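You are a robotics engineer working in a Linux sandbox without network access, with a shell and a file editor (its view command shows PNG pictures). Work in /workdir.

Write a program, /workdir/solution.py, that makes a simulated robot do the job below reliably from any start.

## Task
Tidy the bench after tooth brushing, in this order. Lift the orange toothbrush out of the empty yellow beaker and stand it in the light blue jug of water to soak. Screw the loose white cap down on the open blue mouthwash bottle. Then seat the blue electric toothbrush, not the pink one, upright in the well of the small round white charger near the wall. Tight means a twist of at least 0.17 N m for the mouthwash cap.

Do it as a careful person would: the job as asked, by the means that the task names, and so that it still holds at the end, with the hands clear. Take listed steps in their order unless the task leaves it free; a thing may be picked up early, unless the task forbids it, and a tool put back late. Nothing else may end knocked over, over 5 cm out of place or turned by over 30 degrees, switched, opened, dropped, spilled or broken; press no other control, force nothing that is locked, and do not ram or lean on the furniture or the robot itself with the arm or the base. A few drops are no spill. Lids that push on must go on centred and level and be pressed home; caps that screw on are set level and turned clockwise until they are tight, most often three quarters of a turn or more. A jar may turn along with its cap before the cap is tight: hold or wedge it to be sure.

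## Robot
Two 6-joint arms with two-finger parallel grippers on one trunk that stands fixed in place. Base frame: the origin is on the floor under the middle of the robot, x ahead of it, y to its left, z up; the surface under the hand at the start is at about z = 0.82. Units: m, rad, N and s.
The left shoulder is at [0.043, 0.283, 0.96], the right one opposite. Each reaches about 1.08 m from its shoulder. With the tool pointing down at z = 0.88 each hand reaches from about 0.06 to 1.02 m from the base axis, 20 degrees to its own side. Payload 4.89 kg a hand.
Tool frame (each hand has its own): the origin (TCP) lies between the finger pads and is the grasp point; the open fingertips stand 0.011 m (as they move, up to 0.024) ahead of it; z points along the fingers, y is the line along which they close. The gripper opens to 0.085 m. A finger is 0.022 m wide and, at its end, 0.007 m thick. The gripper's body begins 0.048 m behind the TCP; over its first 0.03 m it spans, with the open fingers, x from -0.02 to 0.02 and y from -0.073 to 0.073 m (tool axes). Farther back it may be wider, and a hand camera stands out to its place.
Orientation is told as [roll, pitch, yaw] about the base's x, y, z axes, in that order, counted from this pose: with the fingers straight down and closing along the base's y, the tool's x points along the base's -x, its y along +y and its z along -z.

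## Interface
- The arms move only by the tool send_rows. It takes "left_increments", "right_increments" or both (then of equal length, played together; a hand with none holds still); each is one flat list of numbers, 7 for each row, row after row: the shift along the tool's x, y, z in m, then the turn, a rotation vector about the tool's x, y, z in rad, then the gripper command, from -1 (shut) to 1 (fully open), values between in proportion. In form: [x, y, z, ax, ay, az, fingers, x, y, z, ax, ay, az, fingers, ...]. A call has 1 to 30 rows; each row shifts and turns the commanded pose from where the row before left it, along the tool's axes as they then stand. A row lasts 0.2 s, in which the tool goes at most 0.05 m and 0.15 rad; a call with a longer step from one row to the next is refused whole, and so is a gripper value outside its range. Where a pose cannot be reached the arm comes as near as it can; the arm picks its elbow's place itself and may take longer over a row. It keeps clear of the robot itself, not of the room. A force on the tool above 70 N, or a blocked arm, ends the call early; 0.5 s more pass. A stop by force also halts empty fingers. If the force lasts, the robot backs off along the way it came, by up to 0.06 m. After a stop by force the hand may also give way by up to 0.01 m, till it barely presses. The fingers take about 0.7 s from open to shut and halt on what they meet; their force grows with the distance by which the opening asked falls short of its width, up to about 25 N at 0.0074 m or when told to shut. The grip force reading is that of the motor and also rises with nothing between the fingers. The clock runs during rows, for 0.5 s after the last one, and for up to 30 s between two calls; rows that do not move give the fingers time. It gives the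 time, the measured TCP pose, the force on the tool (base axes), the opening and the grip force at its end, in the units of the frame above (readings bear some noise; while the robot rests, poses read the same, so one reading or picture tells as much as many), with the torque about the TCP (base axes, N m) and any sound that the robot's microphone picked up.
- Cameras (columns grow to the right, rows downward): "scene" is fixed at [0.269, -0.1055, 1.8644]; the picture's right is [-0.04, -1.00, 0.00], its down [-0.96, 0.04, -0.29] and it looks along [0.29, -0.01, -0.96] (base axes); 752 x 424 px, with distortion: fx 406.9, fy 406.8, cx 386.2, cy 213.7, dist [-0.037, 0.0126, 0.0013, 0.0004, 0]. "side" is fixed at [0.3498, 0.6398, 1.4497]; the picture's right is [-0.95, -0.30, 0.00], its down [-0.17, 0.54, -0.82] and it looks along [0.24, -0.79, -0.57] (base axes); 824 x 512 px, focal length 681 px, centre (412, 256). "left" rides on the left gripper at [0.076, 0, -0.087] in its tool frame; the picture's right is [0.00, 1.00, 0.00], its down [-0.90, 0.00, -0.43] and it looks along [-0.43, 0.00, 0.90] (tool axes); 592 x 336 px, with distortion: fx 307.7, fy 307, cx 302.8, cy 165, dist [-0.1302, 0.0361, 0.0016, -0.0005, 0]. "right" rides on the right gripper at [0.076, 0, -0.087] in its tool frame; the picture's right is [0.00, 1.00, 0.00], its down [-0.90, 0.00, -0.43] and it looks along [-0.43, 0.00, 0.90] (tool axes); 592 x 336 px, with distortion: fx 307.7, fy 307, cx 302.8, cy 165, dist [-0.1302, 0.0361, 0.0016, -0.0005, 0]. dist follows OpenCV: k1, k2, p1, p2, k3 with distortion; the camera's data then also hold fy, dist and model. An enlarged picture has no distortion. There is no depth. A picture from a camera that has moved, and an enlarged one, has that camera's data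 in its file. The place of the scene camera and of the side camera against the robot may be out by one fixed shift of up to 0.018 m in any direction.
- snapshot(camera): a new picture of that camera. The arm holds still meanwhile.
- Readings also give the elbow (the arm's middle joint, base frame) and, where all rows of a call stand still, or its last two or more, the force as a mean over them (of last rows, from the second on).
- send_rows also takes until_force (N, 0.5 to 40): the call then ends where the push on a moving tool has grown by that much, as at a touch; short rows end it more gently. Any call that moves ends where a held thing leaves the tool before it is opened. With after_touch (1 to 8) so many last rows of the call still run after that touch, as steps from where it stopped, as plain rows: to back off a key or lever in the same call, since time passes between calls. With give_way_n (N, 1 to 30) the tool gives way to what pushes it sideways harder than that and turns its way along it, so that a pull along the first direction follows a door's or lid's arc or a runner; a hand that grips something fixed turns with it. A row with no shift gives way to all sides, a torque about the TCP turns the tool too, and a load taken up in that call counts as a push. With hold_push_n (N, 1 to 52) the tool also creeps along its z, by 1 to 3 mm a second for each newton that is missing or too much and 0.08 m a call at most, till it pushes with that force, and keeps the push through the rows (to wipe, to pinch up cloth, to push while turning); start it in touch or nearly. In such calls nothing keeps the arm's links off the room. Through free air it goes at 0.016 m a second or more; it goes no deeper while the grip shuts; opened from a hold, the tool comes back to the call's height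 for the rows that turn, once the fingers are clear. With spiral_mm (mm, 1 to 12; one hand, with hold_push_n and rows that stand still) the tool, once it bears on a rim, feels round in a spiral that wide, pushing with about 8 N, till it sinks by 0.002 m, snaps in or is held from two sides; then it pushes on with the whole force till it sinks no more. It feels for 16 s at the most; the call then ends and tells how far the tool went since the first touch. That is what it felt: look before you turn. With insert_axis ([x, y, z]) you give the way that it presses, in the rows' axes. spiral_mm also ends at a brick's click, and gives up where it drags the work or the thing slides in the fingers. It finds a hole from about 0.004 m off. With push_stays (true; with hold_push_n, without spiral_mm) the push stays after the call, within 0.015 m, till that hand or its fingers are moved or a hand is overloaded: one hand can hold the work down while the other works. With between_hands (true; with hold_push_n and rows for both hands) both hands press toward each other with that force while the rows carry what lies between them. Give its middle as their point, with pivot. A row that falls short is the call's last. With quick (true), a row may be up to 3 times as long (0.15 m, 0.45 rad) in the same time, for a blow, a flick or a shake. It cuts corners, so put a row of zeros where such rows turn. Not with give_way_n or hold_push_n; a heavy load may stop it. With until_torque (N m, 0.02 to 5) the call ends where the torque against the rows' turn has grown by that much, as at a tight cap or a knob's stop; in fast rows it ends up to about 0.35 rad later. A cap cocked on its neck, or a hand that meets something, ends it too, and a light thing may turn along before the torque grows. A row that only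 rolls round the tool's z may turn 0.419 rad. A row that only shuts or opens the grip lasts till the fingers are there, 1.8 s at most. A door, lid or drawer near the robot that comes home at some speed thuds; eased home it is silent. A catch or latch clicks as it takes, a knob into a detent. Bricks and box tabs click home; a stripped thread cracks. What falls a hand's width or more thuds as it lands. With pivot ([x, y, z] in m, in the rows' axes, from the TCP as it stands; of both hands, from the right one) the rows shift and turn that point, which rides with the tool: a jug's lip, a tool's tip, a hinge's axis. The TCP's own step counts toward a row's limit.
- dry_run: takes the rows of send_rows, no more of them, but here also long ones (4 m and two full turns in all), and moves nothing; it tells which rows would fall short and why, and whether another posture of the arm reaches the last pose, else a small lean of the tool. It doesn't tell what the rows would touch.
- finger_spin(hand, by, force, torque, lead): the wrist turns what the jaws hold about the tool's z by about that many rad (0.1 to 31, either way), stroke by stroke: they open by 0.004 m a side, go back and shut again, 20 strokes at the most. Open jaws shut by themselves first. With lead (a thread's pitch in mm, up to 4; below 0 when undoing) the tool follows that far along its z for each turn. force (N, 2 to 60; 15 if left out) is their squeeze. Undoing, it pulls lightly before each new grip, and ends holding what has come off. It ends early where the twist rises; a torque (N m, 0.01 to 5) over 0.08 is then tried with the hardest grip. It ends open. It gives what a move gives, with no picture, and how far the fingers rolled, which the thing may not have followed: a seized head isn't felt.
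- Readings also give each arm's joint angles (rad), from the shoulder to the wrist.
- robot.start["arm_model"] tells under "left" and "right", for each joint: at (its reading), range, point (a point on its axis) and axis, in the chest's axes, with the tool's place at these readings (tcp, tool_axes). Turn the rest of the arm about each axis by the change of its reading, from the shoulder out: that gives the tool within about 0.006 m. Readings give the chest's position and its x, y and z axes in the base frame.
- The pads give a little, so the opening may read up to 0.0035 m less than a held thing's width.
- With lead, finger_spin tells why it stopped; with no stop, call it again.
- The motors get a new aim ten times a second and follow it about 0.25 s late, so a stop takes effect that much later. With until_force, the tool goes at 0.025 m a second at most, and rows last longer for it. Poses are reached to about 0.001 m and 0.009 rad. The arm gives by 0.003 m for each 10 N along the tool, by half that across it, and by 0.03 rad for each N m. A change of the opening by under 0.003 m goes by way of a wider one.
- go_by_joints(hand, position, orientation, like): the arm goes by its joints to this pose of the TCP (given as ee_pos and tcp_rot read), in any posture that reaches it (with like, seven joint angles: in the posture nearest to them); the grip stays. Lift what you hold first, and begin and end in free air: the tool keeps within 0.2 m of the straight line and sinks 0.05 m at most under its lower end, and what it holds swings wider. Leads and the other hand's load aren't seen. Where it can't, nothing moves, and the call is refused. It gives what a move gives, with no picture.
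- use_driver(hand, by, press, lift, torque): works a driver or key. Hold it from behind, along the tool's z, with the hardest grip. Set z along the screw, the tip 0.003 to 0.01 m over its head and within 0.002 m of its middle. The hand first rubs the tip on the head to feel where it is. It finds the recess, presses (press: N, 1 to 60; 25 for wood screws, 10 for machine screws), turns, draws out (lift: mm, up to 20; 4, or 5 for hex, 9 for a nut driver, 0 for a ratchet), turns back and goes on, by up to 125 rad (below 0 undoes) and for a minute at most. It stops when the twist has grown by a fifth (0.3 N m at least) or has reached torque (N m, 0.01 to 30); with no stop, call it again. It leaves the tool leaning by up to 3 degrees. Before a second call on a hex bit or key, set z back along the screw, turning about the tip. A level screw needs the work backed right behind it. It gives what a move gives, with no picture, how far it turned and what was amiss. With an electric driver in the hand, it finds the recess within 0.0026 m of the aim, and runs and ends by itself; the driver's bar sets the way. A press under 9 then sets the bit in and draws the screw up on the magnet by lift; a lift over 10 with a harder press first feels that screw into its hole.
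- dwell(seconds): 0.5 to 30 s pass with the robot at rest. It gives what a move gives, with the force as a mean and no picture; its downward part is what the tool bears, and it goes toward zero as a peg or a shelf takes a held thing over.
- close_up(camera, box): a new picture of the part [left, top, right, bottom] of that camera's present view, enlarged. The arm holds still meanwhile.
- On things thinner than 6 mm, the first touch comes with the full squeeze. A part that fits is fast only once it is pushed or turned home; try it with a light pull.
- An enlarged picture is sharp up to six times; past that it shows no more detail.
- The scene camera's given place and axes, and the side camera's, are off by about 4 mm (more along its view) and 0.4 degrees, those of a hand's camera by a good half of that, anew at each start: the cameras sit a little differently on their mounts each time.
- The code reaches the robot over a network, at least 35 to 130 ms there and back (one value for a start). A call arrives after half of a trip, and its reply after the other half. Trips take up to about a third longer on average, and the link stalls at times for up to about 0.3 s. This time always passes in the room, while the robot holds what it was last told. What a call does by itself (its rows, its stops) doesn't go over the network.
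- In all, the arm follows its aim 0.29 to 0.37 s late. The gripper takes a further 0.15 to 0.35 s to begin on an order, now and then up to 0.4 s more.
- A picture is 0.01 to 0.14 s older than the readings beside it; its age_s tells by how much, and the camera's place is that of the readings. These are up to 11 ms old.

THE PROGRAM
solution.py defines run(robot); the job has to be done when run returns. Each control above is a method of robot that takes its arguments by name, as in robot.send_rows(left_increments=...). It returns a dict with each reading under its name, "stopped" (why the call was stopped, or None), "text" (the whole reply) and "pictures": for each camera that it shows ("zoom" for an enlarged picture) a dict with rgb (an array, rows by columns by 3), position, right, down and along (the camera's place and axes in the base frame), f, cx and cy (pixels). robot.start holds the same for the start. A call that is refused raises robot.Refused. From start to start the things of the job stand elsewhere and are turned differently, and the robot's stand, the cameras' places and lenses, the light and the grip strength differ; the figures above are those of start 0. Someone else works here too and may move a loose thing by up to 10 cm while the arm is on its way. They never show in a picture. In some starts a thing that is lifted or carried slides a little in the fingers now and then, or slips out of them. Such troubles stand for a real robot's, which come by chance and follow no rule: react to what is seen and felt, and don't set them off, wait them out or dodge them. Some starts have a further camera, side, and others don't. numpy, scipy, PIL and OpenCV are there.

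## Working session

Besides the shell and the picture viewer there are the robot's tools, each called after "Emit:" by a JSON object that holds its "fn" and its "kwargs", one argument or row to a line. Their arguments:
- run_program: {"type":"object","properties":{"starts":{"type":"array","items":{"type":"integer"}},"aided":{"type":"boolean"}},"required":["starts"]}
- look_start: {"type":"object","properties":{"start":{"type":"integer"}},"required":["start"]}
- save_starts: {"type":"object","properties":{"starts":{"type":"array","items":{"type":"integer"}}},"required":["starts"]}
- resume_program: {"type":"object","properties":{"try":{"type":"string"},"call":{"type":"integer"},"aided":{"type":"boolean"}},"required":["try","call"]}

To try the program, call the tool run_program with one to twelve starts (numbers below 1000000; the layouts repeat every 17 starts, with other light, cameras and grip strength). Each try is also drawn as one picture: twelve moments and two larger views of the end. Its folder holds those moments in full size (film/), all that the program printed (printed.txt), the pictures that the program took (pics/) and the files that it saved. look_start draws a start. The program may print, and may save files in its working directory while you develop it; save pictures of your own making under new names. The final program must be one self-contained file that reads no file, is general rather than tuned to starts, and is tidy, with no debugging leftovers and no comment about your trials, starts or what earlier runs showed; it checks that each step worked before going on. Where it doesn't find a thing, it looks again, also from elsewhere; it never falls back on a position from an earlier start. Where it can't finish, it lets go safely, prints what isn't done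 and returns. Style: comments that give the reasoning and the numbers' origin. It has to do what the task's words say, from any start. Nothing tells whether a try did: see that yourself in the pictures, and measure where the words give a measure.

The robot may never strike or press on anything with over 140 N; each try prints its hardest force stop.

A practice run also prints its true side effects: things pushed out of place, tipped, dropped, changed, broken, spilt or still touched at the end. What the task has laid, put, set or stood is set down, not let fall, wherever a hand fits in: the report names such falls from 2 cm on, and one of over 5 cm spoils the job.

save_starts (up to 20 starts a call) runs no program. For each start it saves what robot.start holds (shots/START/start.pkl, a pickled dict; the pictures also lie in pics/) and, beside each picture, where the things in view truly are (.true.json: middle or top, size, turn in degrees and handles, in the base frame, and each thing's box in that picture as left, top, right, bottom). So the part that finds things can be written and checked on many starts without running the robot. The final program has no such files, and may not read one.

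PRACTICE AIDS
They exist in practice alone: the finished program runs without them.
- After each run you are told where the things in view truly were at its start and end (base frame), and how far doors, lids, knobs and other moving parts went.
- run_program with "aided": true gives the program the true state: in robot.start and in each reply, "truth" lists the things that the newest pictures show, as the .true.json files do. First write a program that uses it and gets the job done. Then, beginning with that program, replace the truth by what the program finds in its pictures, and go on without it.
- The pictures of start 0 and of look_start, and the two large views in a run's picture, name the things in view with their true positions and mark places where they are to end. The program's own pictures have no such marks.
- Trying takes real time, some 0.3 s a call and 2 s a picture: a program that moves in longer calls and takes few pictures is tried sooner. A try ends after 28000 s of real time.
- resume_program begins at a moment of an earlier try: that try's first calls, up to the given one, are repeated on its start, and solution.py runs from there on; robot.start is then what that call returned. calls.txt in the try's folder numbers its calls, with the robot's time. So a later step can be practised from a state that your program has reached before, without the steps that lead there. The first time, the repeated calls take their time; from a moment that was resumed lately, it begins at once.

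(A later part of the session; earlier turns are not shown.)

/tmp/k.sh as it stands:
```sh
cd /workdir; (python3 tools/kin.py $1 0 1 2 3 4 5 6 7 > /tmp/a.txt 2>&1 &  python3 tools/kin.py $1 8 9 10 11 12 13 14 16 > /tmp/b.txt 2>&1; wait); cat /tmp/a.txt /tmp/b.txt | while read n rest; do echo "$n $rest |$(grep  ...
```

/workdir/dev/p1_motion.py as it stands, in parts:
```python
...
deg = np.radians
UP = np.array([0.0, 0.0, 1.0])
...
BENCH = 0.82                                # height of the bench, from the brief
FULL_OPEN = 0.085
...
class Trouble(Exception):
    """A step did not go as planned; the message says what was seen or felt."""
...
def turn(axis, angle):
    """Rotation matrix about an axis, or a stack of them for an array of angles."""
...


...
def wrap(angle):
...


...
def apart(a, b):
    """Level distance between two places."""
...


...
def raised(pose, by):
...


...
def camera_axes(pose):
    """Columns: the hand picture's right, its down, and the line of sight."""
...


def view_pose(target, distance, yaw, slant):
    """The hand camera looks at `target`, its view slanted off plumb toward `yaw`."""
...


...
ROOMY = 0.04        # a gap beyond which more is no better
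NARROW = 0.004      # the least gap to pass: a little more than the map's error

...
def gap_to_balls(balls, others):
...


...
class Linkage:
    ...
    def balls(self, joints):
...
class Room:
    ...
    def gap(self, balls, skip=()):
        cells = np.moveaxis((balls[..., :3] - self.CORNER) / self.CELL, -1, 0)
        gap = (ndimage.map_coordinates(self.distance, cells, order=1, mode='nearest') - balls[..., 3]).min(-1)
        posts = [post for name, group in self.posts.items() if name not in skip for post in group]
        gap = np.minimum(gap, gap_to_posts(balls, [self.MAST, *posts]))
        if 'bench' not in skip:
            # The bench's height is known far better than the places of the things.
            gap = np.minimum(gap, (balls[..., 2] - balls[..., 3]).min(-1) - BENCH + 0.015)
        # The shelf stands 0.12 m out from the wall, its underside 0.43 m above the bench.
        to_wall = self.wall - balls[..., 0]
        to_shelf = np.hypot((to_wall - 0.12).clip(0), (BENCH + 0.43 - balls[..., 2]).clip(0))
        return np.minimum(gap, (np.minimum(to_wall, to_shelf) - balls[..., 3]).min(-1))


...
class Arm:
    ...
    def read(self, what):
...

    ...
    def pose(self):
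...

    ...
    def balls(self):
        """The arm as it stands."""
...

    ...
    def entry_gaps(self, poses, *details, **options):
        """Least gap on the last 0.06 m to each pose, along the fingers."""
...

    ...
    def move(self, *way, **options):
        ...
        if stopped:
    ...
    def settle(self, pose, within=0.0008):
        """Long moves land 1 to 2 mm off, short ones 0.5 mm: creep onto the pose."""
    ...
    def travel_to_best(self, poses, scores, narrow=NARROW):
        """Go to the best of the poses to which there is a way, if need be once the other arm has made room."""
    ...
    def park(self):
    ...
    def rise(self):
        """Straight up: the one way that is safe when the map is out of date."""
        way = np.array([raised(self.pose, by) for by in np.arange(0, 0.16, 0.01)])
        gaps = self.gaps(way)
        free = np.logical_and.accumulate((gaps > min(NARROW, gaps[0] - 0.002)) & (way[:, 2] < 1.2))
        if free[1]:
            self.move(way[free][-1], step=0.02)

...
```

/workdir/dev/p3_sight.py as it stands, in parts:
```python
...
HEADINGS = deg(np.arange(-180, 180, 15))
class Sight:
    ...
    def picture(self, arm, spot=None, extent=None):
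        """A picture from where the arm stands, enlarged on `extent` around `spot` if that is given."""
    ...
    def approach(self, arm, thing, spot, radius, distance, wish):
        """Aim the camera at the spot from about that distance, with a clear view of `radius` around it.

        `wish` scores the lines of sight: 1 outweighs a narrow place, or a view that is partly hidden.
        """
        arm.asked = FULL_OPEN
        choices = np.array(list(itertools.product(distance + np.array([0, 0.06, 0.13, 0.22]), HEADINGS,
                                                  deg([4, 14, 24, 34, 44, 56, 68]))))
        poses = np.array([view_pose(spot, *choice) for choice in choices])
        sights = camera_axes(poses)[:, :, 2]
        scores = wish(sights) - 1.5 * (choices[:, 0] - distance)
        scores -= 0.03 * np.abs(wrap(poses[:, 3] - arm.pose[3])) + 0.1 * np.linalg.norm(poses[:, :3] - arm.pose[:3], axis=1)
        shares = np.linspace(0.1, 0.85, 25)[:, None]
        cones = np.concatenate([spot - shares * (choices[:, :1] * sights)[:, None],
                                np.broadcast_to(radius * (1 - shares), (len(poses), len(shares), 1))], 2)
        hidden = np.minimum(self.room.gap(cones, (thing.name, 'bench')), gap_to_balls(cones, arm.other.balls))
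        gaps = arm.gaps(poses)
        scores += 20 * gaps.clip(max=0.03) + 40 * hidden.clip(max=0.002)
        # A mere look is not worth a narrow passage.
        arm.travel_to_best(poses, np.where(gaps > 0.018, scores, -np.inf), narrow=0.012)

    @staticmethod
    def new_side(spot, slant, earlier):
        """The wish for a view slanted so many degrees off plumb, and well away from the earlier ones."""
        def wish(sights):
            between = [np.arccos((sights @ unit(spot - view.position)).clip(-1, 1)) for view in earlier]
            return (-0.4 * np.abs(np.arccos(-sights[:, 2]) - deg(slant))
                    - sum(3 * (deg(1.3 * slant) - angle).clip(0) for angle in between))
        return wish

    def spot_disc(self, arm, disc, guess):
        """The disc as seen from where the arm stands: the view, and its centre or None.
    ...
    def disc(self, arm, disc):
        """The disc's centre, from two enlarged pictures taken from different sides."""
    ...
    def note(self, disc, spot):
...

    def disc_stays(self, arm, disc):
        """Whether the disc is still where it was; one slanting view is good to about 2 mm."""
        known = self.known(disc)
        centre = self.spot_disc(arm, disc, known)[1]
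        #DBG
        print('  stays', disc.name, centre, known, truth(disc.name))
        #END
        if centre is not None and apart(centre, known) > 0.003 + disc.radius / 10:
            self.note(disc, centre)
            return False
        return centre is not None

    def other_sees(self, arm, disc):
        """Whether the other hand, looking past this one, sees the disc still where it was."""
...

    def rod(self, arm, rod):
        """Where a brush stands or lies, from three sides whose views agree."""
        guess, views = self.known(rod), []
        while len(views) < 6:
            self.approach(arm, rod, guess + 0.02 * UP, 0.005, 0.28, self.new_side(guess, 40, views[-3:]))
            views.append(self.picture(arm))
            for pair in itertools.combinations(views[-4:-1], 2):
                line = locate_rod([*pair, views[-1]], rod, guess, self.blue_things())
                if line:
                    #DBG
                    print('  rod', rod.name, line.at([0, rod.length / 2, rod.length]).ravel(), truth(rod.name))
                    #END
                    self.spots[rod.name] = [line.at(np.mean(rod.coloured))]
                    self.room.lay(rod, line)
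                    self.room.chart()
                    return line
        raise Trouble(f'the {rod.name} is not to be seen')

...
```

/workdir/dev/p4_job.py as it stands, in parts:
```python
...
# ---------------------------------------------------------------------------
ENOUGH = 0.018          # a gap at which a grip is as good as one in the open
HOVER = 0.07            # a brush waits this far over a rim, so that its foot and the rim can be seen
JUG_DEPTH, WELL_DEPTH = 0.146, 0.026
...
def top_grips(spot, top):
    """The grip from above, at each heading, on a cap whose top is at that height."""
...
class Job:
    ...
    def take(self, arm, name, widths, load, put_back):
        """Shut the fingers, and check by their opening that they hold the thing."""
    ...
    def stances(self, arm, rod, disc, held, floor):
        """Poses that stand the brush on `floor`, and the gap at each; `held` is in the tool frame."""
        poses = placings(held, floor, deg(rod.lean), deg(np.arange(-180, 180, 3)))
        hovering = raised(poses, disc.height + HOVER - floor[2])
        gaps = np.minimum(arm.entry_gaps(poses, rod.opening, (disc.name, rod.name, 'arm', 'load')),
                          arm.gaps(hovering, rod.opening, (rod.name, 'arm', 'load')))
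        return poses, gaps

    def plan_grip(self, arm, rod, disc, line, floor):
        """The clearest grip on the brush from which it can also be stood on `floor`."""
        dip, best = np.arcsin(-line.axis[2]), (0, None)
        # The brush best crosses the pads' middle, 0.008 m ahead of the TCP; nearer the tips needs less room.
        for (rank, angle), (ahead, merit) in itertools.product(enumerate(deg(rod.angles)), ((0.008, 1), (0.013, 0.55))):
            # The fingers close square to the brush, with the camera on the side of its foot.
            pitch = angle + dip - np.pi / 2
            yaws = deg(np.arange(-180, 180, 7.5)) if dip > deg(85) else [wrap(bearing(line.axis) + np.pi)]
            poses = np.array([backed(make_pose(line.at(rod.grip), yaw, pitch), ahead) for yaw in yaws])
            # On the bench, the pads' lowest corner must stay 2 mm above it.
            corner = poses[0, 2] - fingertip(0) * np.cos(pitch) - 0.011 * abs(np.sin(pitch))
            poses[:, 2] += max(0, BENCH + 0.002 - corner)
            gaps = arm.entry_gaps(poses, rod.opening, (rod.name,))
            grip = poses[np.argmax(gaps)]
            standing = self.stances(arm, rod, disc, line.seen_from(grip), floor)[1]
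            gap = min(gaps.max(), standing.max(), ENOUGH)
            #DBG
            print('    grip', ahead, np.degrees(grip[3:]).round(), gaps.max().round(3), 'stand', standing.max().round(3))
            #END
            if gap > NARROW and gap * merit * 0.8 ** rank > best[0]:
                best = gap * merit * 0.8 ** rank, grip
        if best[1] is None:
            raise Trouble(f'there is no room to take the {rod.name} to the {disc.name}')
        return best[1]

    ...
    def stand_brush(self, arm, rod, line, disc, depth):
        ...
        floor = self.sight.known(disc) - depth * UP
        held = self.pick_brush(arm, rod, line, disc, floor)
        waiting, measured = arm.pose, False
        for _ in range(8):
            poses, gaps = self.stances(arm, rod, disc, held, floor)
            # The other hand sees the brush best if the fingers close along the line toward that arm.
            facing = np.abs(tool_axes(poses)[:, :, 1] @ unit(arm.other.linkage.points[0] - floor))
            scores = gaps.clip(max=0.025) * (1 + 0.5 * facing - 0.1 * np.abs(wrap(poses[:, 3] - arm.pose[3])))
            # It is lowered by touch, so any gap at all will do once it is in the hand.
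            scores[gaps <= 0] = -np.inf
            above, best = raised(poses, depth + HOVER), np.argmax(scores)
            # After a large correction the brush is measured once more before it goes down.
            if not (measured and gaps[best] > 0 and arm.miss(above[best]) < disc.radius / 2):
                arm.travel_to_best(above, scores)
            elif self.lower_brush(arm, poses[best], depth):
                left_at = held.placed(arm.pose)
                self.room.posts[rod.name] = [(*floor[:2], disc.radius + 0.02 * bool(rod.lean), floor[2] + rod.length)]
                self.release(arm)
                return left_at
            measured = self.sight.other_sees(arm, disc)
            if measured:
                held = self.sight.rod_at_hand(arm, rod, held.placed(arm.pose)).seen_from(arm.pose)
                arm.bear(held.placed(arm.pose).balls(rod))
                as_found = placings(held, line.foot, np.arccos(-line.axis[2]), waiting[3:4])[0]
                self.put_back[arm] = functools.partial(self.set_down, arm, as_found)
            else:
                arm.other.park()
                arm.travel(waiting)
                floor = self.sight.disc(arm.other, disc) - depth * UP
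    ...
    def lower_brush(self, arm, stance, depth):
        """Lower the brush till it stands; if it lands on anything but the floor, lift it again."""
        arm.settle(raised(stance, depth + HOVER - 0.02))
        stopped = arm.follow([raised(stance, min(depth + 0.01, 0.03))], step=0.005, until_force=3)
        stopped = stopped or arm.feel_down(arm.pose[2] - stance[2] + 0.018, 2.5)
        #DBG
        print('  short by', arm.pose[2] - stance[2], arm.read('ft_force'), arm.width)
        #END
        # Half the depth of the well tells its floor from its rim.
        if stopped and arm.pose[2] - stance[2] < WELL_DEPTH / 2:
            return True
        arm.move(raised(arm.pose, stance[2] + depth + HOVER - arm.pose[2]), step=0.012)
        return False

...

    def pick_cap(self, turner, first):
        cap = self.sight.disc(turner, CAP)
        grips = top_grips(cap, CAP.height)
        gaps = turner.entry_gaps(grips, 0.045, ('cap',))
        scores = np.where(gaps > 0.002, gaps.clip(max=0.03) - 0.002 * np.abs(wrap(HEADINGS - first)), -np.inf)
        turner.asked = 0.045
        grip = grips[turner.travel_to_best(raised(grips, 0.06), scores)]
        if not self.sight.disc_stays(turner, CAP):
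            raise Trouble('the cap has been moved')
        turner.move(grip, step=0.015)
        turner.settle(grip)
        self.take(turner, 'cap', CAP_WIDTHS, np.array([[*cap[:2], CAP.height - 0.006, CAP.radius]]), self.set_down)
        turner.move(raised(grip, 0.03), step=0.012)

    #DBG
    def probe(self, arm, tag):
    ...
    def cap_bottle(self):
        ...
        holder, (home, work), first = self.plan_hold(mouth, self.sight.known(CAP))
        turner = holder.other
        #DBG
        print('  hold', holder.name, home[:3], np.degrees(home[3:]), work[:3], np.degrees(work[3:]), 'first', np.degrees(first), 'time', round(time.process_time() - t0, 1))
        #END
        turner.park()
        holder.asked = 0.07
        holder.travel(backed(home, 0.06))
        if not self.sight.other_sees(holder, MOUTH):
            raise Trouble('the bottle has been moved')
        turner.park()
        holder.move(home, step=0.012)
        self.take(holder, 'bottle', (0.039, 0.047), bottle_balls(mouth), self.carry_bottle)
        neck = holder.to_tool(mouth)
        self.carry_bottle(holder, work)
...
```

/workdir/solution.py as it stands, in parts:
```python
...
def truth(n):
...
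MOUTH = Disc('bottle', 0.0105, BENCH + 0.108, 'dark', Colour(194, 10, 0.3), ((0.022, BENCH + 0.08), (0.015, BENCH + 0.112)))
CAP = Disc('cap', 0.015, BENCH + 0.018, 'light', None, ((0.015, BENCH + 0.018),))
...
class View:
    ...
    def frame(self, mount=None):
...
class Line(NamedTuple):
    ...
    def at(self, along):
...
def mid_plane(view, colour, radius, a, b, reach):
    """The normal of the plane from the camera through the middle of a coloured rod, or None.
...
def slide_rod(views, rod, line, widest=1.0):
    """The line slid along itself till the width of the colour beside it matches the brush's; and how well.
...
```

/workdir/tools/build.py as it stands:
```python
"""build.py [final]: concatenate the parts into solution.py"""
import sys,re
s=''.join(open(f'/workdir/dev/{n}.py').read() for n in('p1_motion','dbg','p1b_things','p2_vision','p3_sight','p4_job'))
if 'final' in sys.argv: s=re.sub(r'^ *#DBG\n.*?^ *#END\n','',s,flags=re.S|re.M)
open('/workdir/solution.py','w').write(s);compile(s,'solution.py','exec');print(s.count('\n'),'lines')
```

```bash
cd /workdir && (timeout 200 python3 /tmp/st.py 7 > /tmp/s7.txt & timeout 200 python3 /tmp/st.py 6 > /tmp/s6.txt; wait); cat /tmp/s7.txt /tmp/s6.txt | cut -c1-150; python3 -c "
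import cv2,numpy as np
cv2.imwrite('/workdir/m.png',np.hstack([cv2.imread('/tmp/st7.png'),cv2.imread('/tmp/st6.png')])[::,::])"; grep -h -A1 "travel to \[1.0" runs/016_start24/dbg.txt | cut -c1-150;  grep -h -E "short by|held el|seated" runs/016_start24/dbg.txt | cut -c1-190
```

```text
[1.0267 0.1363 0.834 ] 1.0986350774765015
48 -15 reach 0.04 w1 0 0.004
48 -18 reach 0.04 fing 0 0.007
48 -21 reach 0.04 fing 0 0.005
48 -24 reach 0.04 fing 0 0.004
48 -27 reach 0.04 fing 0 0.003
58 -12 reach 0.04 w2 0 -0.003
58 -15 reach 0.04 w2 2 0.007
58 -18 reach 0.04 fing 0 0.006
58 -21 reach 0.04 fing 0 0.005
58 -24 reach 0.04 fing 0 0.004
58 -27 reach 0.04 fing 0 0.003
fing [1.0443 0.159  0.97   0.007 ] 0.007 [1.0565 0.16   0.9811]
w1 [0.7828 0.2015 1.0656 0.046 ] 0.012 [0.7718 0.1446 1.0589]
fing [1.038  0.161  0.9625 0.007 ] 0.013 [1.0565 0.16   0.9811]
w2 [0.7707 0.2029 1.0523 0.046 ] 0.013 [0.7718 0.1446 1.0589]
fing [1.0374 0.1616 0.9767 0.007 ] 0.014 [1.0565 0.16   0.9811]
w2 [0.7906 0.2006 1.0741 0.046 ] 0.014 [0.7718 0.1446 1.0589]
[0.9778 0.1323 0.834 ] 1.0450611114501953
48 -15 reach 0.04 w1 0 0.001
48 -18 reach 0.04 fing 0 0.001
48 -21 reach 0.04 fing 0 0.0
48 -24 reach 0.04 fing 0 -0.001
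48 -27 reach 0.04 fing 0 -0.002
58 -15 reach 0.04 fing 0 0.003
58 -18 reach 0.04 fing 0 0.001
58 -21 reach 0.04 fing 0 0.0
58 -24 reach 0.04 fing 0 -0.001
58 -27 reach 0.04 fing 0 -0.002
fing [0.9954 0.155  0.97   0.007 ] 0.001 [1.0044 0.1532 1.0029]
fing [0.989  0.1571 0.9625 0.007 ] 0.008 [1.0044 0.1532 1.0029]
fing [0.9884 0.1576 0.9767 0.007 ] 0.008 [1.0044 0.1532 1.0029]
w2 [0.722  0.1999 1.0522 0.046 ] 0.01 [0.72   0.1431 1.0561]
w1 [0.734  0.1984 1.0654 0.046 ] 0.01 [0.7236 0.1418 1.0623]
w2 [0.7418 0.1974 1.0739 0.046 ] 0.013 [0.7236 0.1418 1.0623]
   left travel to [1.016 0.139 1.077] [-15.  58.] gaps [0.012, 0.04, 0.04, 0.013] t 542.9
   right travel to [0.884 0.098 0.999] [15. 30.] gaps [0.04, 0.034, 0.024] t 551.3
  short by -0.0017713896636853965 [-0.1  0.5 -0.2] 0.0121
  seated 264.8 0.1 ([0.77, 0.2, 0.941], -90.0, 0)
  seated 265.0 0.1 ([0.77, 0.2, 0.941], -90.0, 0)
  held electric toothbrush foot moved [-1.5002  0.8663 -1.0091] turned 0.2 mid [1.0247 0.137  1.0529] ([1.026, 0.136, 1.054], -8.0, 0)
  short by -0.0023144972474102854 [0.7 0.5 1.3] 0.026
  held electric toothbrush foot moved [-0.971  -0.0091  7.0005] turned 0.4 mid [1.0258 0.1361 0.9622] ([1.027, 0.136, 0.955], -7.0, 0)
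  seated 1.1 0.4 ([1.027, 0.136, 0.955], -7.0, 0)
```

View /workdir/m.png

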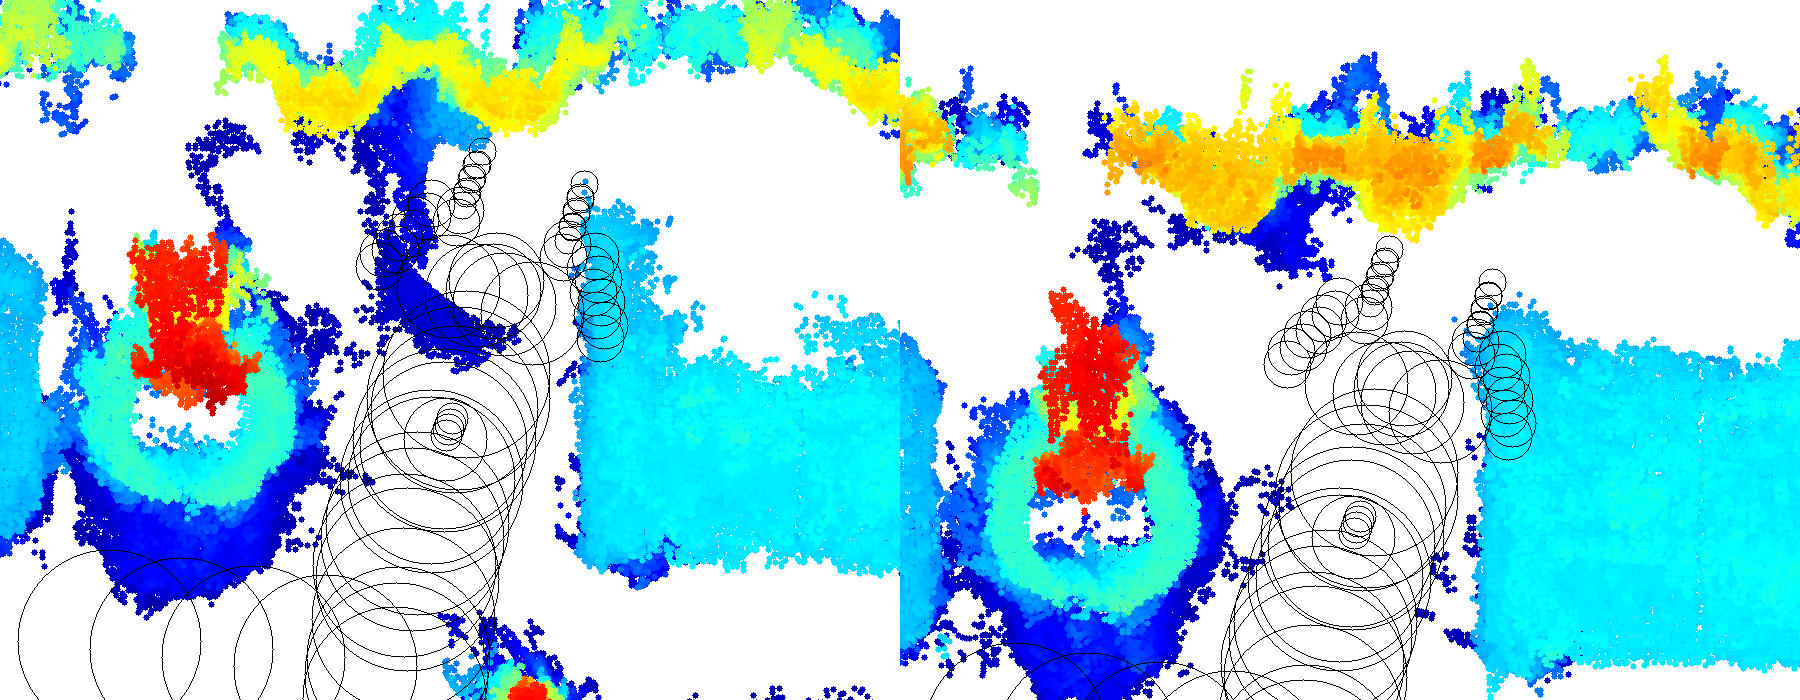

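```bash
cd /workdir && ls runs | tr '\n' ' '; grep -l -i "left the tool" runs/*/printed.txt runs/*/dbg.txt 2>/dev/null; grep -h -B6 -A6 -i "left the tool" runs/006*/printed.txt | cut -c1-260 | head -50; grep -H SLID runs/*/dbg.txt runs/01[0-5]*/printed.txt | cut -c1-170 | sort -u | head -30
```

```text
002_start9 003_start9 004_start9 005_start4 005_start9 006_start9 007_start26 007_start9 008_start0 008_start15 008_start4 009_start9 010_start0 010_start4 010_start7 010_start9 011_start1 011_start10 011_start11 011_start12 011_start13 011_start14 011_start16 011_start2 011_start3 011_start5 011_start6 011_start8 012_start0 012_start15 012_start7 012_start9 013_start0 014_start0 015_start0 015_start15 015_start2 015_start7 016_start17 016_start21 016_start23 016_start24 016_start27 016_start30 runs/006_start9/printed.txt
   left travel to [0.45 0.5  1.15] [0. 0.] gap 0.09 legs 1 t 0.0
   right travel to [0.5   0.047 0.962] [ 90. -45.] gap 0.052 legs 1 t 2.2
grasp [ 0.5001  0.0055  0.92    1.569  -0.782 ] w 0.0118 21.1 F [ 0.  -0.3 -0.3] T [0.05 0.   0.  ] t 9.3
lift [ 0.4988  0.004   0.9594  1.5699 -0.789 ] w 0.0118 21.6 F [-0.4  0.4 -0.3] T [0.01 0.   0.  ] t 10.8
       {'name': 'toothbrush', 'centre': [0.499, -0.073, 0.958], 'yaw': -90.0, 'tilt': 0, 'foot_top_z': [0.95, 0.966]}
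   right travel to [ 0.477 -0.489  1.171] [90. 39.] gap 0.026 legs 3 t 10.8
   stopped: stopped in row 23 (right hand): the held thing left the tool; the commanded pose is now the measured one
Traceback (most recent call last):
  File "solution.py", line 427, in run
--
    ~~~~~~~~^^^^^^^^^^^^^^^^^^^^^^^^^^^^^^^^^
  File "solution.py", line 393, in travel
    self.move(*way[1:], step=step, swing=swing)
    ~~~~~~~~~^^^^^^^^^^^^^^^^^^^^^^^^^^^^^^^^^^
  File "solution.py", line 377, in move
    raise Trouble(f'the {self.name} arm did not arrive: {stopped}')
<run_path>.Trouble: the right arm did not arrive: stopped in row 23 (right hand): the held thing left the tool; the commanded pose is now the measured one
runs/015_start0/dbg.txt:  SLID bottle [-4.6 -0.6  1.1] t 1374.7 w 0.0432 ([0.516, 0.116, 0.874], 163.0, 0)
runs/015_start0/dbg.txt:  SLID orange toothbrush [ 1.8 -0.1  2.6] t 708.4 w 0.0117 ([0.433, -0.403, 1.166], -87.0, 83)
runs/015_start0/dbg.txt:  SLID orange toothbrush [ 1.9 -0.6  8.7] t 1062.4 w 0.0119 ([0.452, -0.088, 0.97], -90.0, 4)
runs/015_start0/dbg.txt:  SLID orange toothbrush [ 2.2 -0.5  2.3] t 217.7 w 0.0121 ([0.434, -0.405, 0.98], -89.0, 84)
runs/015_start0/dbg.txt:  SLID orange toothbrush [ 2.5 -0.1 -4.1] t 1069.9 w 0.0119 ([0.448, -0.085, 0.918], -90.0, 0)
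runs/015_start0/dbg.txt:  SLID orange toothbrush [ 2.7  0.2 -3. ] t 800.9 w 0.0117 ([0.448, -0.08, 0.921], -90.0, 4)
runs/015_start0/printed.txt:  SLID bottle [-4.6 -0.6  1.1] t 1374.7 w 0.0432 ([0.516, 0.116, 0.874], 163.0, 0)
runs/015_start0/printed.txt:  SLID orange toothbrush [ 1.8 -0.1  2.6] t 708.4 w 0.0117 ([0.433, -0.403, 1.166], -87.0, 83)
runs/015_start0/printed.txt:  SLID orange toothbrush [ 1.9 -0.6  8.7] t 1062.4 w 0.0119 ([0.452, -0.088, 0.97], -90.0, 4)
runs/015_start0/printed.txt:  SLID orange toothbrush [ 2.2 -0.5  2.3] t 217.7 w 0.0121 ([0.434, -0.405, 0.98], -89.0, 84)
runs/015_start0/printed.txt:  SLID orange toothbrush [ 2.5 -0.1 -4.1] t 1069.9 w 0.0119 ([0.448, -0.085, 0.918], -90.0, 0)
runs/015_start0/printed.txt:  SLID orange toothbrush [ 2.7  0.2 -3. ] t 800.9 w 0.0117 ([0.448, -0.08, 0.921], -90.0, 4)
runs/015_start15/dbg.txt:  SLID orange toothbrush [ 2.2 -0.4  2.8] t 364.5 w 0.012 ([0.448, -0.443, 1.164], -81.0, 83)
runs/015_start15/dbg.txt:  SLID orange toothbrush [ 2.9 -0.5  1.8] t 1488.2 w 0.0109 ([0.452, -0.443, 1.146], -90.0, 82)
runs/015_start15/dbg.txt:  SLID orange toothbrush [3.7 0.3 2. ] t 1365.6 w 0.0116 ([0.451, -0.443, 0.933], -88.0, 83)
runs/015_start15/printed.txt:  SLID orange toothbrush [ 2.2 -0.4  2.8] t 364.5 w 0.012 ([0.448, -0.443, 1.164], -81.0, 83)
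runs/015_start15/printed.txt:  SLID orange toothbrush [ 2.9 -0.5  1.8] t 1488.2 w 0.0109 ([0.452, -0.443, 1.146], -90.0, 82)
runs/015_start15/printed.txt:  SLID orange toothbrush [3.7 0.3 2. ] t 1365.6 w 0.0116 ([0.451, -0.443, 0.933], -88.0, 83)
runs/016_start17/dbg.txt:  SLID bottle [ 6.   0.9 -1. ] t 369.8 w 0.0432 ([0.536, 0.097, 0.874], -168.0, 0)
runs/016_start17/dbg.txt:  SLID bottle [-3.8 -0.4 -1.9] t 267.1 w 0.0435 ([0.489, 0.118, 0.874], 151.0, 0)
runs/016_start17/dbg.txt:  SLID bottle [-4.1 -0.8 -3.3] t 377.9 w 0.0433 ([0.536, 0.096, 0.874], -168.0, 0)
runs/016_start17/dbg.txt:  SLID orange toothbrush [ 1.6 -1.3  3.9] t 189.5 w 0.012 ([0.437, -0.408, 0.915], -114.0, 82)
```

```bash
cd /workdir && ls runs/006_start9 runs/006_start9/film; cat runs/006_start9/calls.txt
```

```text
runs/006_start9:
calls.txt
film
film.png
pics
printed.txt
solution.py

runs/006_start9/film:
00_0s.png
01_0s.png
02_6s.png
03_6s.png
04_6s.png
05_11s.png
06_11s.png
07_16s.png
08_16s.png
09_16s.png
10_16s.png
11_16s.png
1 2.2 s send_rows
2 6.0 s send_rows
3 7.5 s send_rows
4 9.3 s send_rows
5 10.8 s send_rows
6 10.9 s snapshot
7 16.1 s send_rows
```

View /workdir/runs/006_start9/film.png

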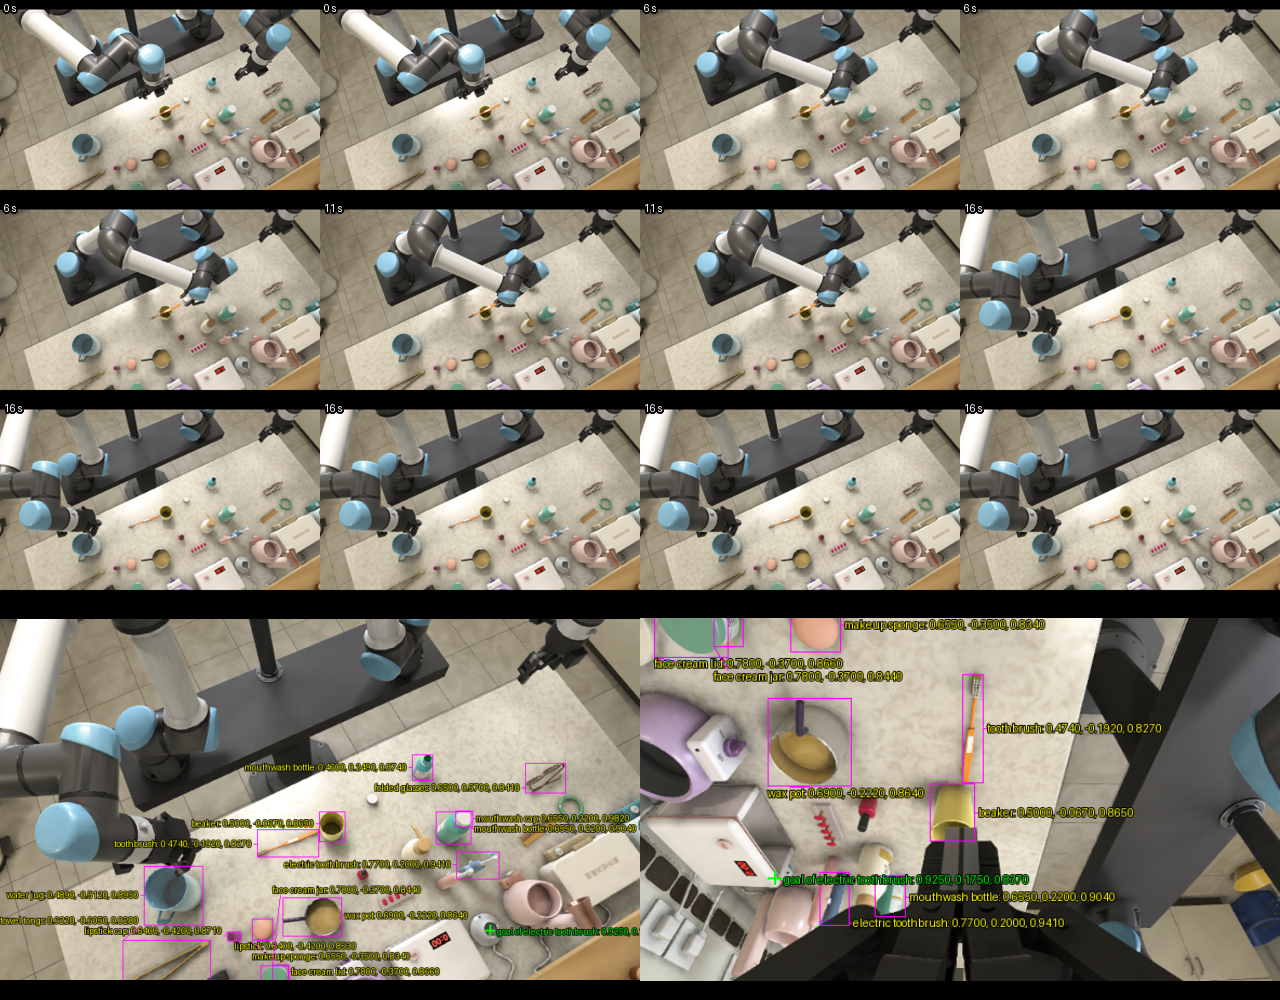

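```bash
cd /workdir && python3 - <<'E'
import re
def sub(f,a,b):
    s=open(f).read();assert s.count(a)==1,(f,a,s.count(a));open(f,'w').write(s.replace(a,b))
f='dev/p1_motion.py'
sub(f,'''        # The shelf stands 0.12 m out from the wall, its underside 0.43 m above the bench.
        to_wall = self.wall - balls[..., 0]
        to_shelf = np.hypot((to_wall - 0.12).clip(0), (BENCH + 0.43 - balls[..., 2]).clip(0))
''','''        # The shelf stands 0.12 m out from the wall, its underside 0.43 m above the bench. It is
        # drawn larger, since the wall's points are the farthest seen and lie up to 0.012 m too deep.
        to_wall = self.wall - balls[..., 0]
        to_shelf = np.hypot((to_wall - 0.135).clip(0), (BENCH + 0.425 - balls[..., 2]).clip(0))
''')
sub(f,'''(gaps > min(NARROW, gaps[0] - 0.002))''','''(gaps > min(ROOMY / 2, gaps[0] - 0.002))''')
f='dev/p3_sight.py'
s=open(f).read()
a=s.index("        arm.asked = FULL_OPEN\n        choices");b=s.index("    @staticmethod\n    def new_side")
s=s[:a]+'''        arm.asked = FULL_OPEN
        choices = np.array(list(itertools.product(distance + np.array([0, 0.06, 0.13, 0.22]), HEADINGS,
                                                  deg([4, 14, 24, 34, 44, 56, 68]))))
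        poses = np.array([view_pose(spot, *choice) for choice in choices])
        gaps = arm.gaps(poses)
        ranges, poses, gaps = (part[gaps > ENOUGH] for part in (choices[:, :1], poses, gaps))
        sights = camera_axes(poses)[:, :, 2]
        rim = spot + turn(UP, HEADINGS[::4]) @ [radius, 0, 0]
        rays = np.linspace(rim, (spot - ranges * sights)[:, None], 50, axis=2)[:, :, 5:-7]
        rays = np.concatenate([rays, np.zeros_like(rays[..., :1])], -1)
        hidden = np.minimum(self.room.gap(rays, (thing.name, 'bench')), gap_to_balls(rays, arm.other.balls)) < NARROW
        scores = wish(sights) - 2 * hidden.mean(1) + 20 * gaps.clip(max=0.03) - 1.5 * (ranges[:, 0] - distance)
        scores -= 0.03 * np.abs(wrap(poses[:, 3] - arm.pose[3])) + 0.1 * np.linalg.norm(poses[:, :3] - arm.pose[:3], axis=1)
        # A mere look is not worth a narrow passage.
        arm.travel_to_best(poses, scores, narrow=0.012)

'''+s[b:]
s=s.replace("1 outweighs a narrow place, or a view that is partly hidden.","1 outweighs a narrow place, or a view that is half hidden.")
a=s.index("    def disc_stays");b=s.index("    def rod(self")
s=s[:a]+'''    def disc_moved(self, arm, disc, tried):
        """Whether the disc has left its place, or None if the hand does not see it; the view joins `tried`."""
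        known = self.known(disc)
        view, centre = self.spot_disc(arm, disc, known)
        tried.append(view)
        #DBG
        print('  stays', disc.name, centre, known, truth(disc.name))
        #END
        if centre is None:
            return None
        # One slanting view is good to about 2 mm.
        moved = apart(centre, known) > 0.003 + disc.radius / 10
        if moved:
            self.note(disc, centre)
        return moved

    def other_sees_moved(self, arm, disc):
        """The same for the other hand, which looks past this one, if need be from three sides."""
        known, tried, moved = self.known(disc), [], None
        while moved is None and len(tried) < 3:
            self.approach(arm.other, disc, known, disc.radius, 0.25, self.new_side(known, 25, tried))
            moved = self.disc_moved(arm.other, disc, tried)
        return moved

    def rod_stays(self, arm, rod, line):
        """Whether the brush is still where it was. If the hand about to grip it doubts that, the other looks too."""
        ends = line.at(rod.coloured)

        def confirms(view):
            normal = mid_plane(view, rod.colour, rod.radius, *ends, 0.008)
            #DBG
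            print('  stays', rod.name, normal is not None and (ends - view.position) @ normal, slide_rod([view], rod, line)[0].foot - line.foot, truth(rod.name))
            #END
            return (normal is not None and np.abs((ends - view.position) @ normal).max() < 0.004
                    and np.linalg.norm(slide_rod([view], rod, line)[0].foot - line.foot) < 0.01)
        own = self.picture(arm)
        if confirms(own):
            return True
        self.approach(arm.other, rod, ends.mean(0), 0.02, 0.3, self.new_side(ends.mean(0), 40, [own]))
        stays = confirms(self.picture(arm.other))
        arm.other.park()
        return stays

'''+s[b:]
open(f,'w').write(s)
f='dev/p4_job.py'
sub(f,"ENOUGH = 0.018          # a gap at which a grip is as good as one in the open\n","")
sub('dev/p1_motion.py',"NARROW = 0.004 ","ENOUGH = 0.018      # a gap at which a place is as good as one in the open\nNARROW = 0.004 ")
sub(f,"gap = min(gaps.max(), standing.max(), ENOUGH)","gap = min(gaps.max(), standing.max(), ENOUGH)")
sub(f,'''        """Poses that stand the brush on `floor`, and the gap at each; `held` is in the tool frame."""
''','''        """Poses that stand the brush on `floor`, and the gap at each; `held` is in the tool frame.

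        The hand goes down there slowly and by touch, so it needs no allowance for the map's error.
        """
''')
sub(f,"        return poses, gaps\n","        return poses, gaps + NARROW\n")
sub(f,'''            # It is lowered by touch, so any gap at all will do once it is in the hand.
            scores[gaps <= 0] = -np.inf
''','''            scores[gaps <= 0] = -np.inf
''')
sub(f,'''            measured = self.sight.other_sees(arm, disc)
''','''            # If things hide the rim from every side, the touch has to tell whether it is still there.
            measured = not self.sight.other_sees_moved(arm, disc)
''')
sub(f,'''        # Half the depth of the well tells its floor from its rim.
        if stopped and arm.pose[2] - stance[2] < WELL_DEPTH / 2:
''','''        # The well's floor lies 0.026 m under its rim and 0.014 m over the bench; the limits are half way to each.
        if stopped and -0.007 < arm.pose[2] - stance[2] < 0.013:
''')
sub(f,"if not self.sight.other_sees(holder, MOUTH):","if self.sight.other_sees_moved(holder, MOUTH) is not False:")
s=open(f).read()
a=s.index("    def pick_cap");b=s.index("        turner.move(grip, step=0.015)\n        turner.settle(grip)\n        self.take(turner")
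s=s[:a]+'''    def pick_cap(self, turner, first):
        tolls = 0.002 * np.abs(wrap(HEADINGS - first))
        for _ in range(4):
            cap = self.sight.disc(turner, CAP)
            grips = top_grips(cap, CAP.height)
            gaps = turner.entry_gaps(grips, 0.045, ('cap',))
            turner.asked = 0.045
            grip = grips[turner.travel_to_best(raised(grips, 0.06), np.where(gaps > 0.002, gaps.clip(max=0.03) - tolls, -np.inf))]
            if self.sight.disc_moved(turner, CAP, []) is False:
                break
            # Glare on the bench can drown the white cap's edge; it does so from one heading only.
            tolls = tolls + 0.02 * (np.abs(wrap(HEADINGS - grip[3])) < deg(40))
        else:
            raise Trouble('the cap is not where it was seen')
'''+s[b:]
open(f,'w').write(s)
E
grep -n "disc_stays\|other_sees" dev/*.py tools/*.py; python3 tools/build.py; python3 -m pyflakes solution.py 2>/dev/null | head; bash /tmp/k.sh 2>&1 | cut -c1-330
```

```text
dev/p3_sight.py:191:    def other_sees_moved(self, arm, disc):
dev/p4_job.py:171:            measured = not self.sight.other_sees_moved(arm, disc)
dev/p4_job.py:392:        if self.sight.other_sees_moved(holder, MOUTH) is not False:
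1785 lines
0 soak ok 6s min 0.013 noroute 0 | cap_ ok 27s min 0.019 noroute 0 | dock ok 5s min 0.021 noroute 0 t 237.0 calls 96 | left [0.   0.05] [-15.  58. -45.  58.] bound 0.010 strokes 0.012 picks 0.021 gap 0.007 time 22.9  0.013 [-98.  58.] 0.036 stand 0.037  0.008 [-90.  42.] 0.033 stand 0.033  0.013 [-98.  42.] 0.036 stand 0.033 
1 soak ok 6s min 0.013 noroute 0 | cap_ ok 5s min 0.023 noroute 0 | dock ok 8s min 0.024 noroute 0 t 236.0 calls 88 | left [0. 0.] [ 75. -70.  75. -70.] bound 0.018 strokes 0.021 picks 0.021 gap 0.018 time 0.2  0.013 [-98.  58.] 0.039 stand 0.037  0.008 [-98.  42.] 0.033 stand 0.037  0.013 [-98.  42.] 0.038 stand 0.037 
2 soak ok 8s min 0.013 noroute 0 | cap_ ok 7s min 0.023 noroute 0 | dock ok 6s min 0.022 noroute 0 t 231.8 calls 94 | left [-0.075 -0.075] [120. -70. 120. -70.] bound 0.018 strokes 0.021 picks 0.021 gap 0.018 time 1.8  0.013 [-105.   58.] 0.037 stand 0.031  0.008 [-105.   42.] 0.033 stand 0.035  0.013 [-105.   42.] 0.037 stand 0
3 soak ok 8s min 0.013 noroute 0 | cap_ ok 6s min 0.023 noroute 0 | dock ok 6s min 0.024 noroute 0 t 243.1 calls 89 | left [0. 0.] [ 60. -70.  60. -70.] bound 0.018 strokes 0.021 picks 0.021 gap 0.018 time 0.4  0.013 [-98.  58.] 0.039 stand 0.012  0.008 [-98.  42.] 0.034 stand 0.032  0.013 [-98.  42.] 0.038 stand 0.033 
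4 soak ok 7s min 0.013 noroute 0 | cap_ ok 11s min 0.023 noroute 0 | dock ok 7s min 0.012 noroute 0 t 246.0 calls 96 | left [-0.025 -0.05 ] [120. -70. 120. -70.] bound 0.018 strokes 0.021 picks 0.021 gap 0.018 time 6.0  0.013 [-98.  58.] 0.037 stand 0.04  0.008 [-98.  42.] 0.032 stand 0.037  0.013 [-98.  42.] 0.034 stand 0.037 
5 soak ok 9s min 0.013 noroute 0 | cap_ ok 21s min 0.023 noroute 0 | dock ok 5s min 0.013 noroute 0 t 247.9 calls 97 | left [-0.1 -0.1] [120. -70. 120. -70.] bound 0.018 strokes 0.021 picks 0.021 gap 0.018 time 16.2  0.013 [-98.  58.] 0.039 stand 0.03  0.008 [-98.  42.] 0.035 stand 0.031  0.013 [-98.  42.] 0.037 stand 0.032 
6 soak ok 7s min 0.013 noroute 0 | cap_ ok 7s min 0.022 noroute 0 | dock ok 7s min 0.009 noroute 0 t 246.6 calls 98 | left [ 0.   -0.05] [120. -70. 120. -70.] bound 0.018 strokes 0.021 picks 0.021 gap 0.018 time 1.2  0.013 [-105.   58.] 0.03 stand 0.009  0.008 [-112.   42.] 0.026 stand 0.015  0.013 [-112.   42.] 0.03 stand 0.014
7 soak ok 8s min 0.013 noroute 0 | cap_ ok 6s min 0.014 noroute 0 | dock ok 7s min 0.009 noroute 0 t 240.6 calls 98 | left [-0.025  0.   ] [120. -70. 120. -70.] bound 0.018 strokes 0.018 picks 0.021 gap 0.018 time 0.4  0.013 [-98.  58.] 0.034 stand 0.013  0.008 [-90.  42.] 0.031 stand 0.011  0.013 [-98.  42.] 0.034 stand 0.014 
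8 soak ok 6s min 0.013 noroute 0 | cap_ ok 5s min 0.023 noroute 0 | dock ok 5s min 0.024 noroute 0 t 231.6 calls 88 | left [0. 0.] [ 90. -70.  90. -70.] bound 0.018 strokes 0.021 picks 0.017 gap 0.017 time 0.5  0.013 [-98.  58.] 0.032 stand 0.03  0.008 [-90.  42.] 0.03 stand 0.04  0.013 [-98.  42.] 0.032 stand 0.038 
9 soak ok 6s min 0.013 noroute 0 | cap_ ok 4s min 0.023 noroute 0 | dock ok 5s min 0.012 noroute 0 t 221.8 calls 88 | left [0. 0.] [105. -70. 105. -70.] bound 0.018 strokes 0.021 picks 0.021 gap 0.018 time 0.2  0.013 [-98.  58.] 0.039 stand 0.014  0.008 [-98.  42.] 0.036 stand 0.036  0.013 [-98.  42.] 0.038 stand 0.034 
10 soak ok 6s min 0.013 noroute 0 | cap_ ok 8s min 0.018 noroute 0 | dock ok 6s min 0.018 noroute 0 t 228.5 calls 87 | right [0. 0.] [60. 58. 60. 58.] bound 0.018 strokes 0.016 picks 0.021 gap 0.016 time 1.9  0.013 [-98.  58.] 0.036 stand 0.04  0.008 [-98.  42.] 0.032 stand 0.038  0.013 [-98.  42.] 0.036 stand 0.038 
11 soak ok 7s min 0.013 noroute 0 | cap_ ok 5s min 0.019 noroute 0 | dock ok 10s min 0.012 noroute 0 t 247.8 calls 96 | left [-0.1  0. ] [105. -70. 105. -70.] bound 0.018 strokes 0.021 picks 0.021 gap 0.018 time 0.8  0.013 [-98.  58.] 0.035 stand 0.023  0.008 [-98.  42.] 0.031 stand 0.037  0.013 [-98.  42.] 0.034 stand 0.037 
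12 soak ok 9s min 0.013 noroute 0 | cap_ ok 9s min 0.014 noroute 0 | dock ok 7s min 0.024 noroute 0 t 236.1 calls 95 | left [ 0.075 -0.075] [ 60. -70.  60. -70.] bound 0.018 strokes 0.018 picks 0.021 gap 0.018 time 2.8  0.013 [-98.  58.] 0.036 stand 0.03  0.008 [-90.  42.] 0.033 stand 0.04  0.013 [-98.  42.] 0.035 stand 0.039 
13 soak ok 10s min 0.013 noroute 0 | cap_ ok 8s min 0.021 noroute 0 | dock ok 7s min 0.016 noroute 0 t 239.6 calls 88 | left [0. 0.] [-0. 58. -0. 58.] bound 0.016 strokes 0.016 picks 0.016 gap 0.016 time 2.7  0.013 [-98.  58.] 0.036 stand 0.037  0.008 [-98.  42.] 0.032 stand 0.034  0.013 [-98.  42.] 0.036 stand 0.036 
14 soak ok 9s min 0.013 noroute 0 | cap_ ok 8s min 0.017 noroute 0 | dock ok 8s min 0.012 noroute 0 t 239.4 calls 94 | left [ 0.   -0.05] [ 45. -70.  45. -70.] bound 0.018 strokes 0.020 picks 0.021 gap 0.018 time 1.8  0.013 [-98.  58.] 0.037 stand 0.017  0.008 [-98.  42.] 0.033 stand 0.033  0.013 [-98.  42.] 0.036 stand 0.035 
16 soak ok 9s min 0.013 noroute 0 | cap_ ok 8s min 0.014 noroute 0 | dock ok 7s min 0.015 noroute 0 t 237.5 calls 95 | left [ 0.   -0.05] [120. -70. 120. -70.] bound 0.018 strokes 0.018 picks 0.021 gap 0.018 time 4.1  0.013 [-105.   58.] 0.037 stand 0.042  0.008 [-98.  42.] 0.033 stand 0.038  0.013 [-105.   42.] 0.036 stand 0.03
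```

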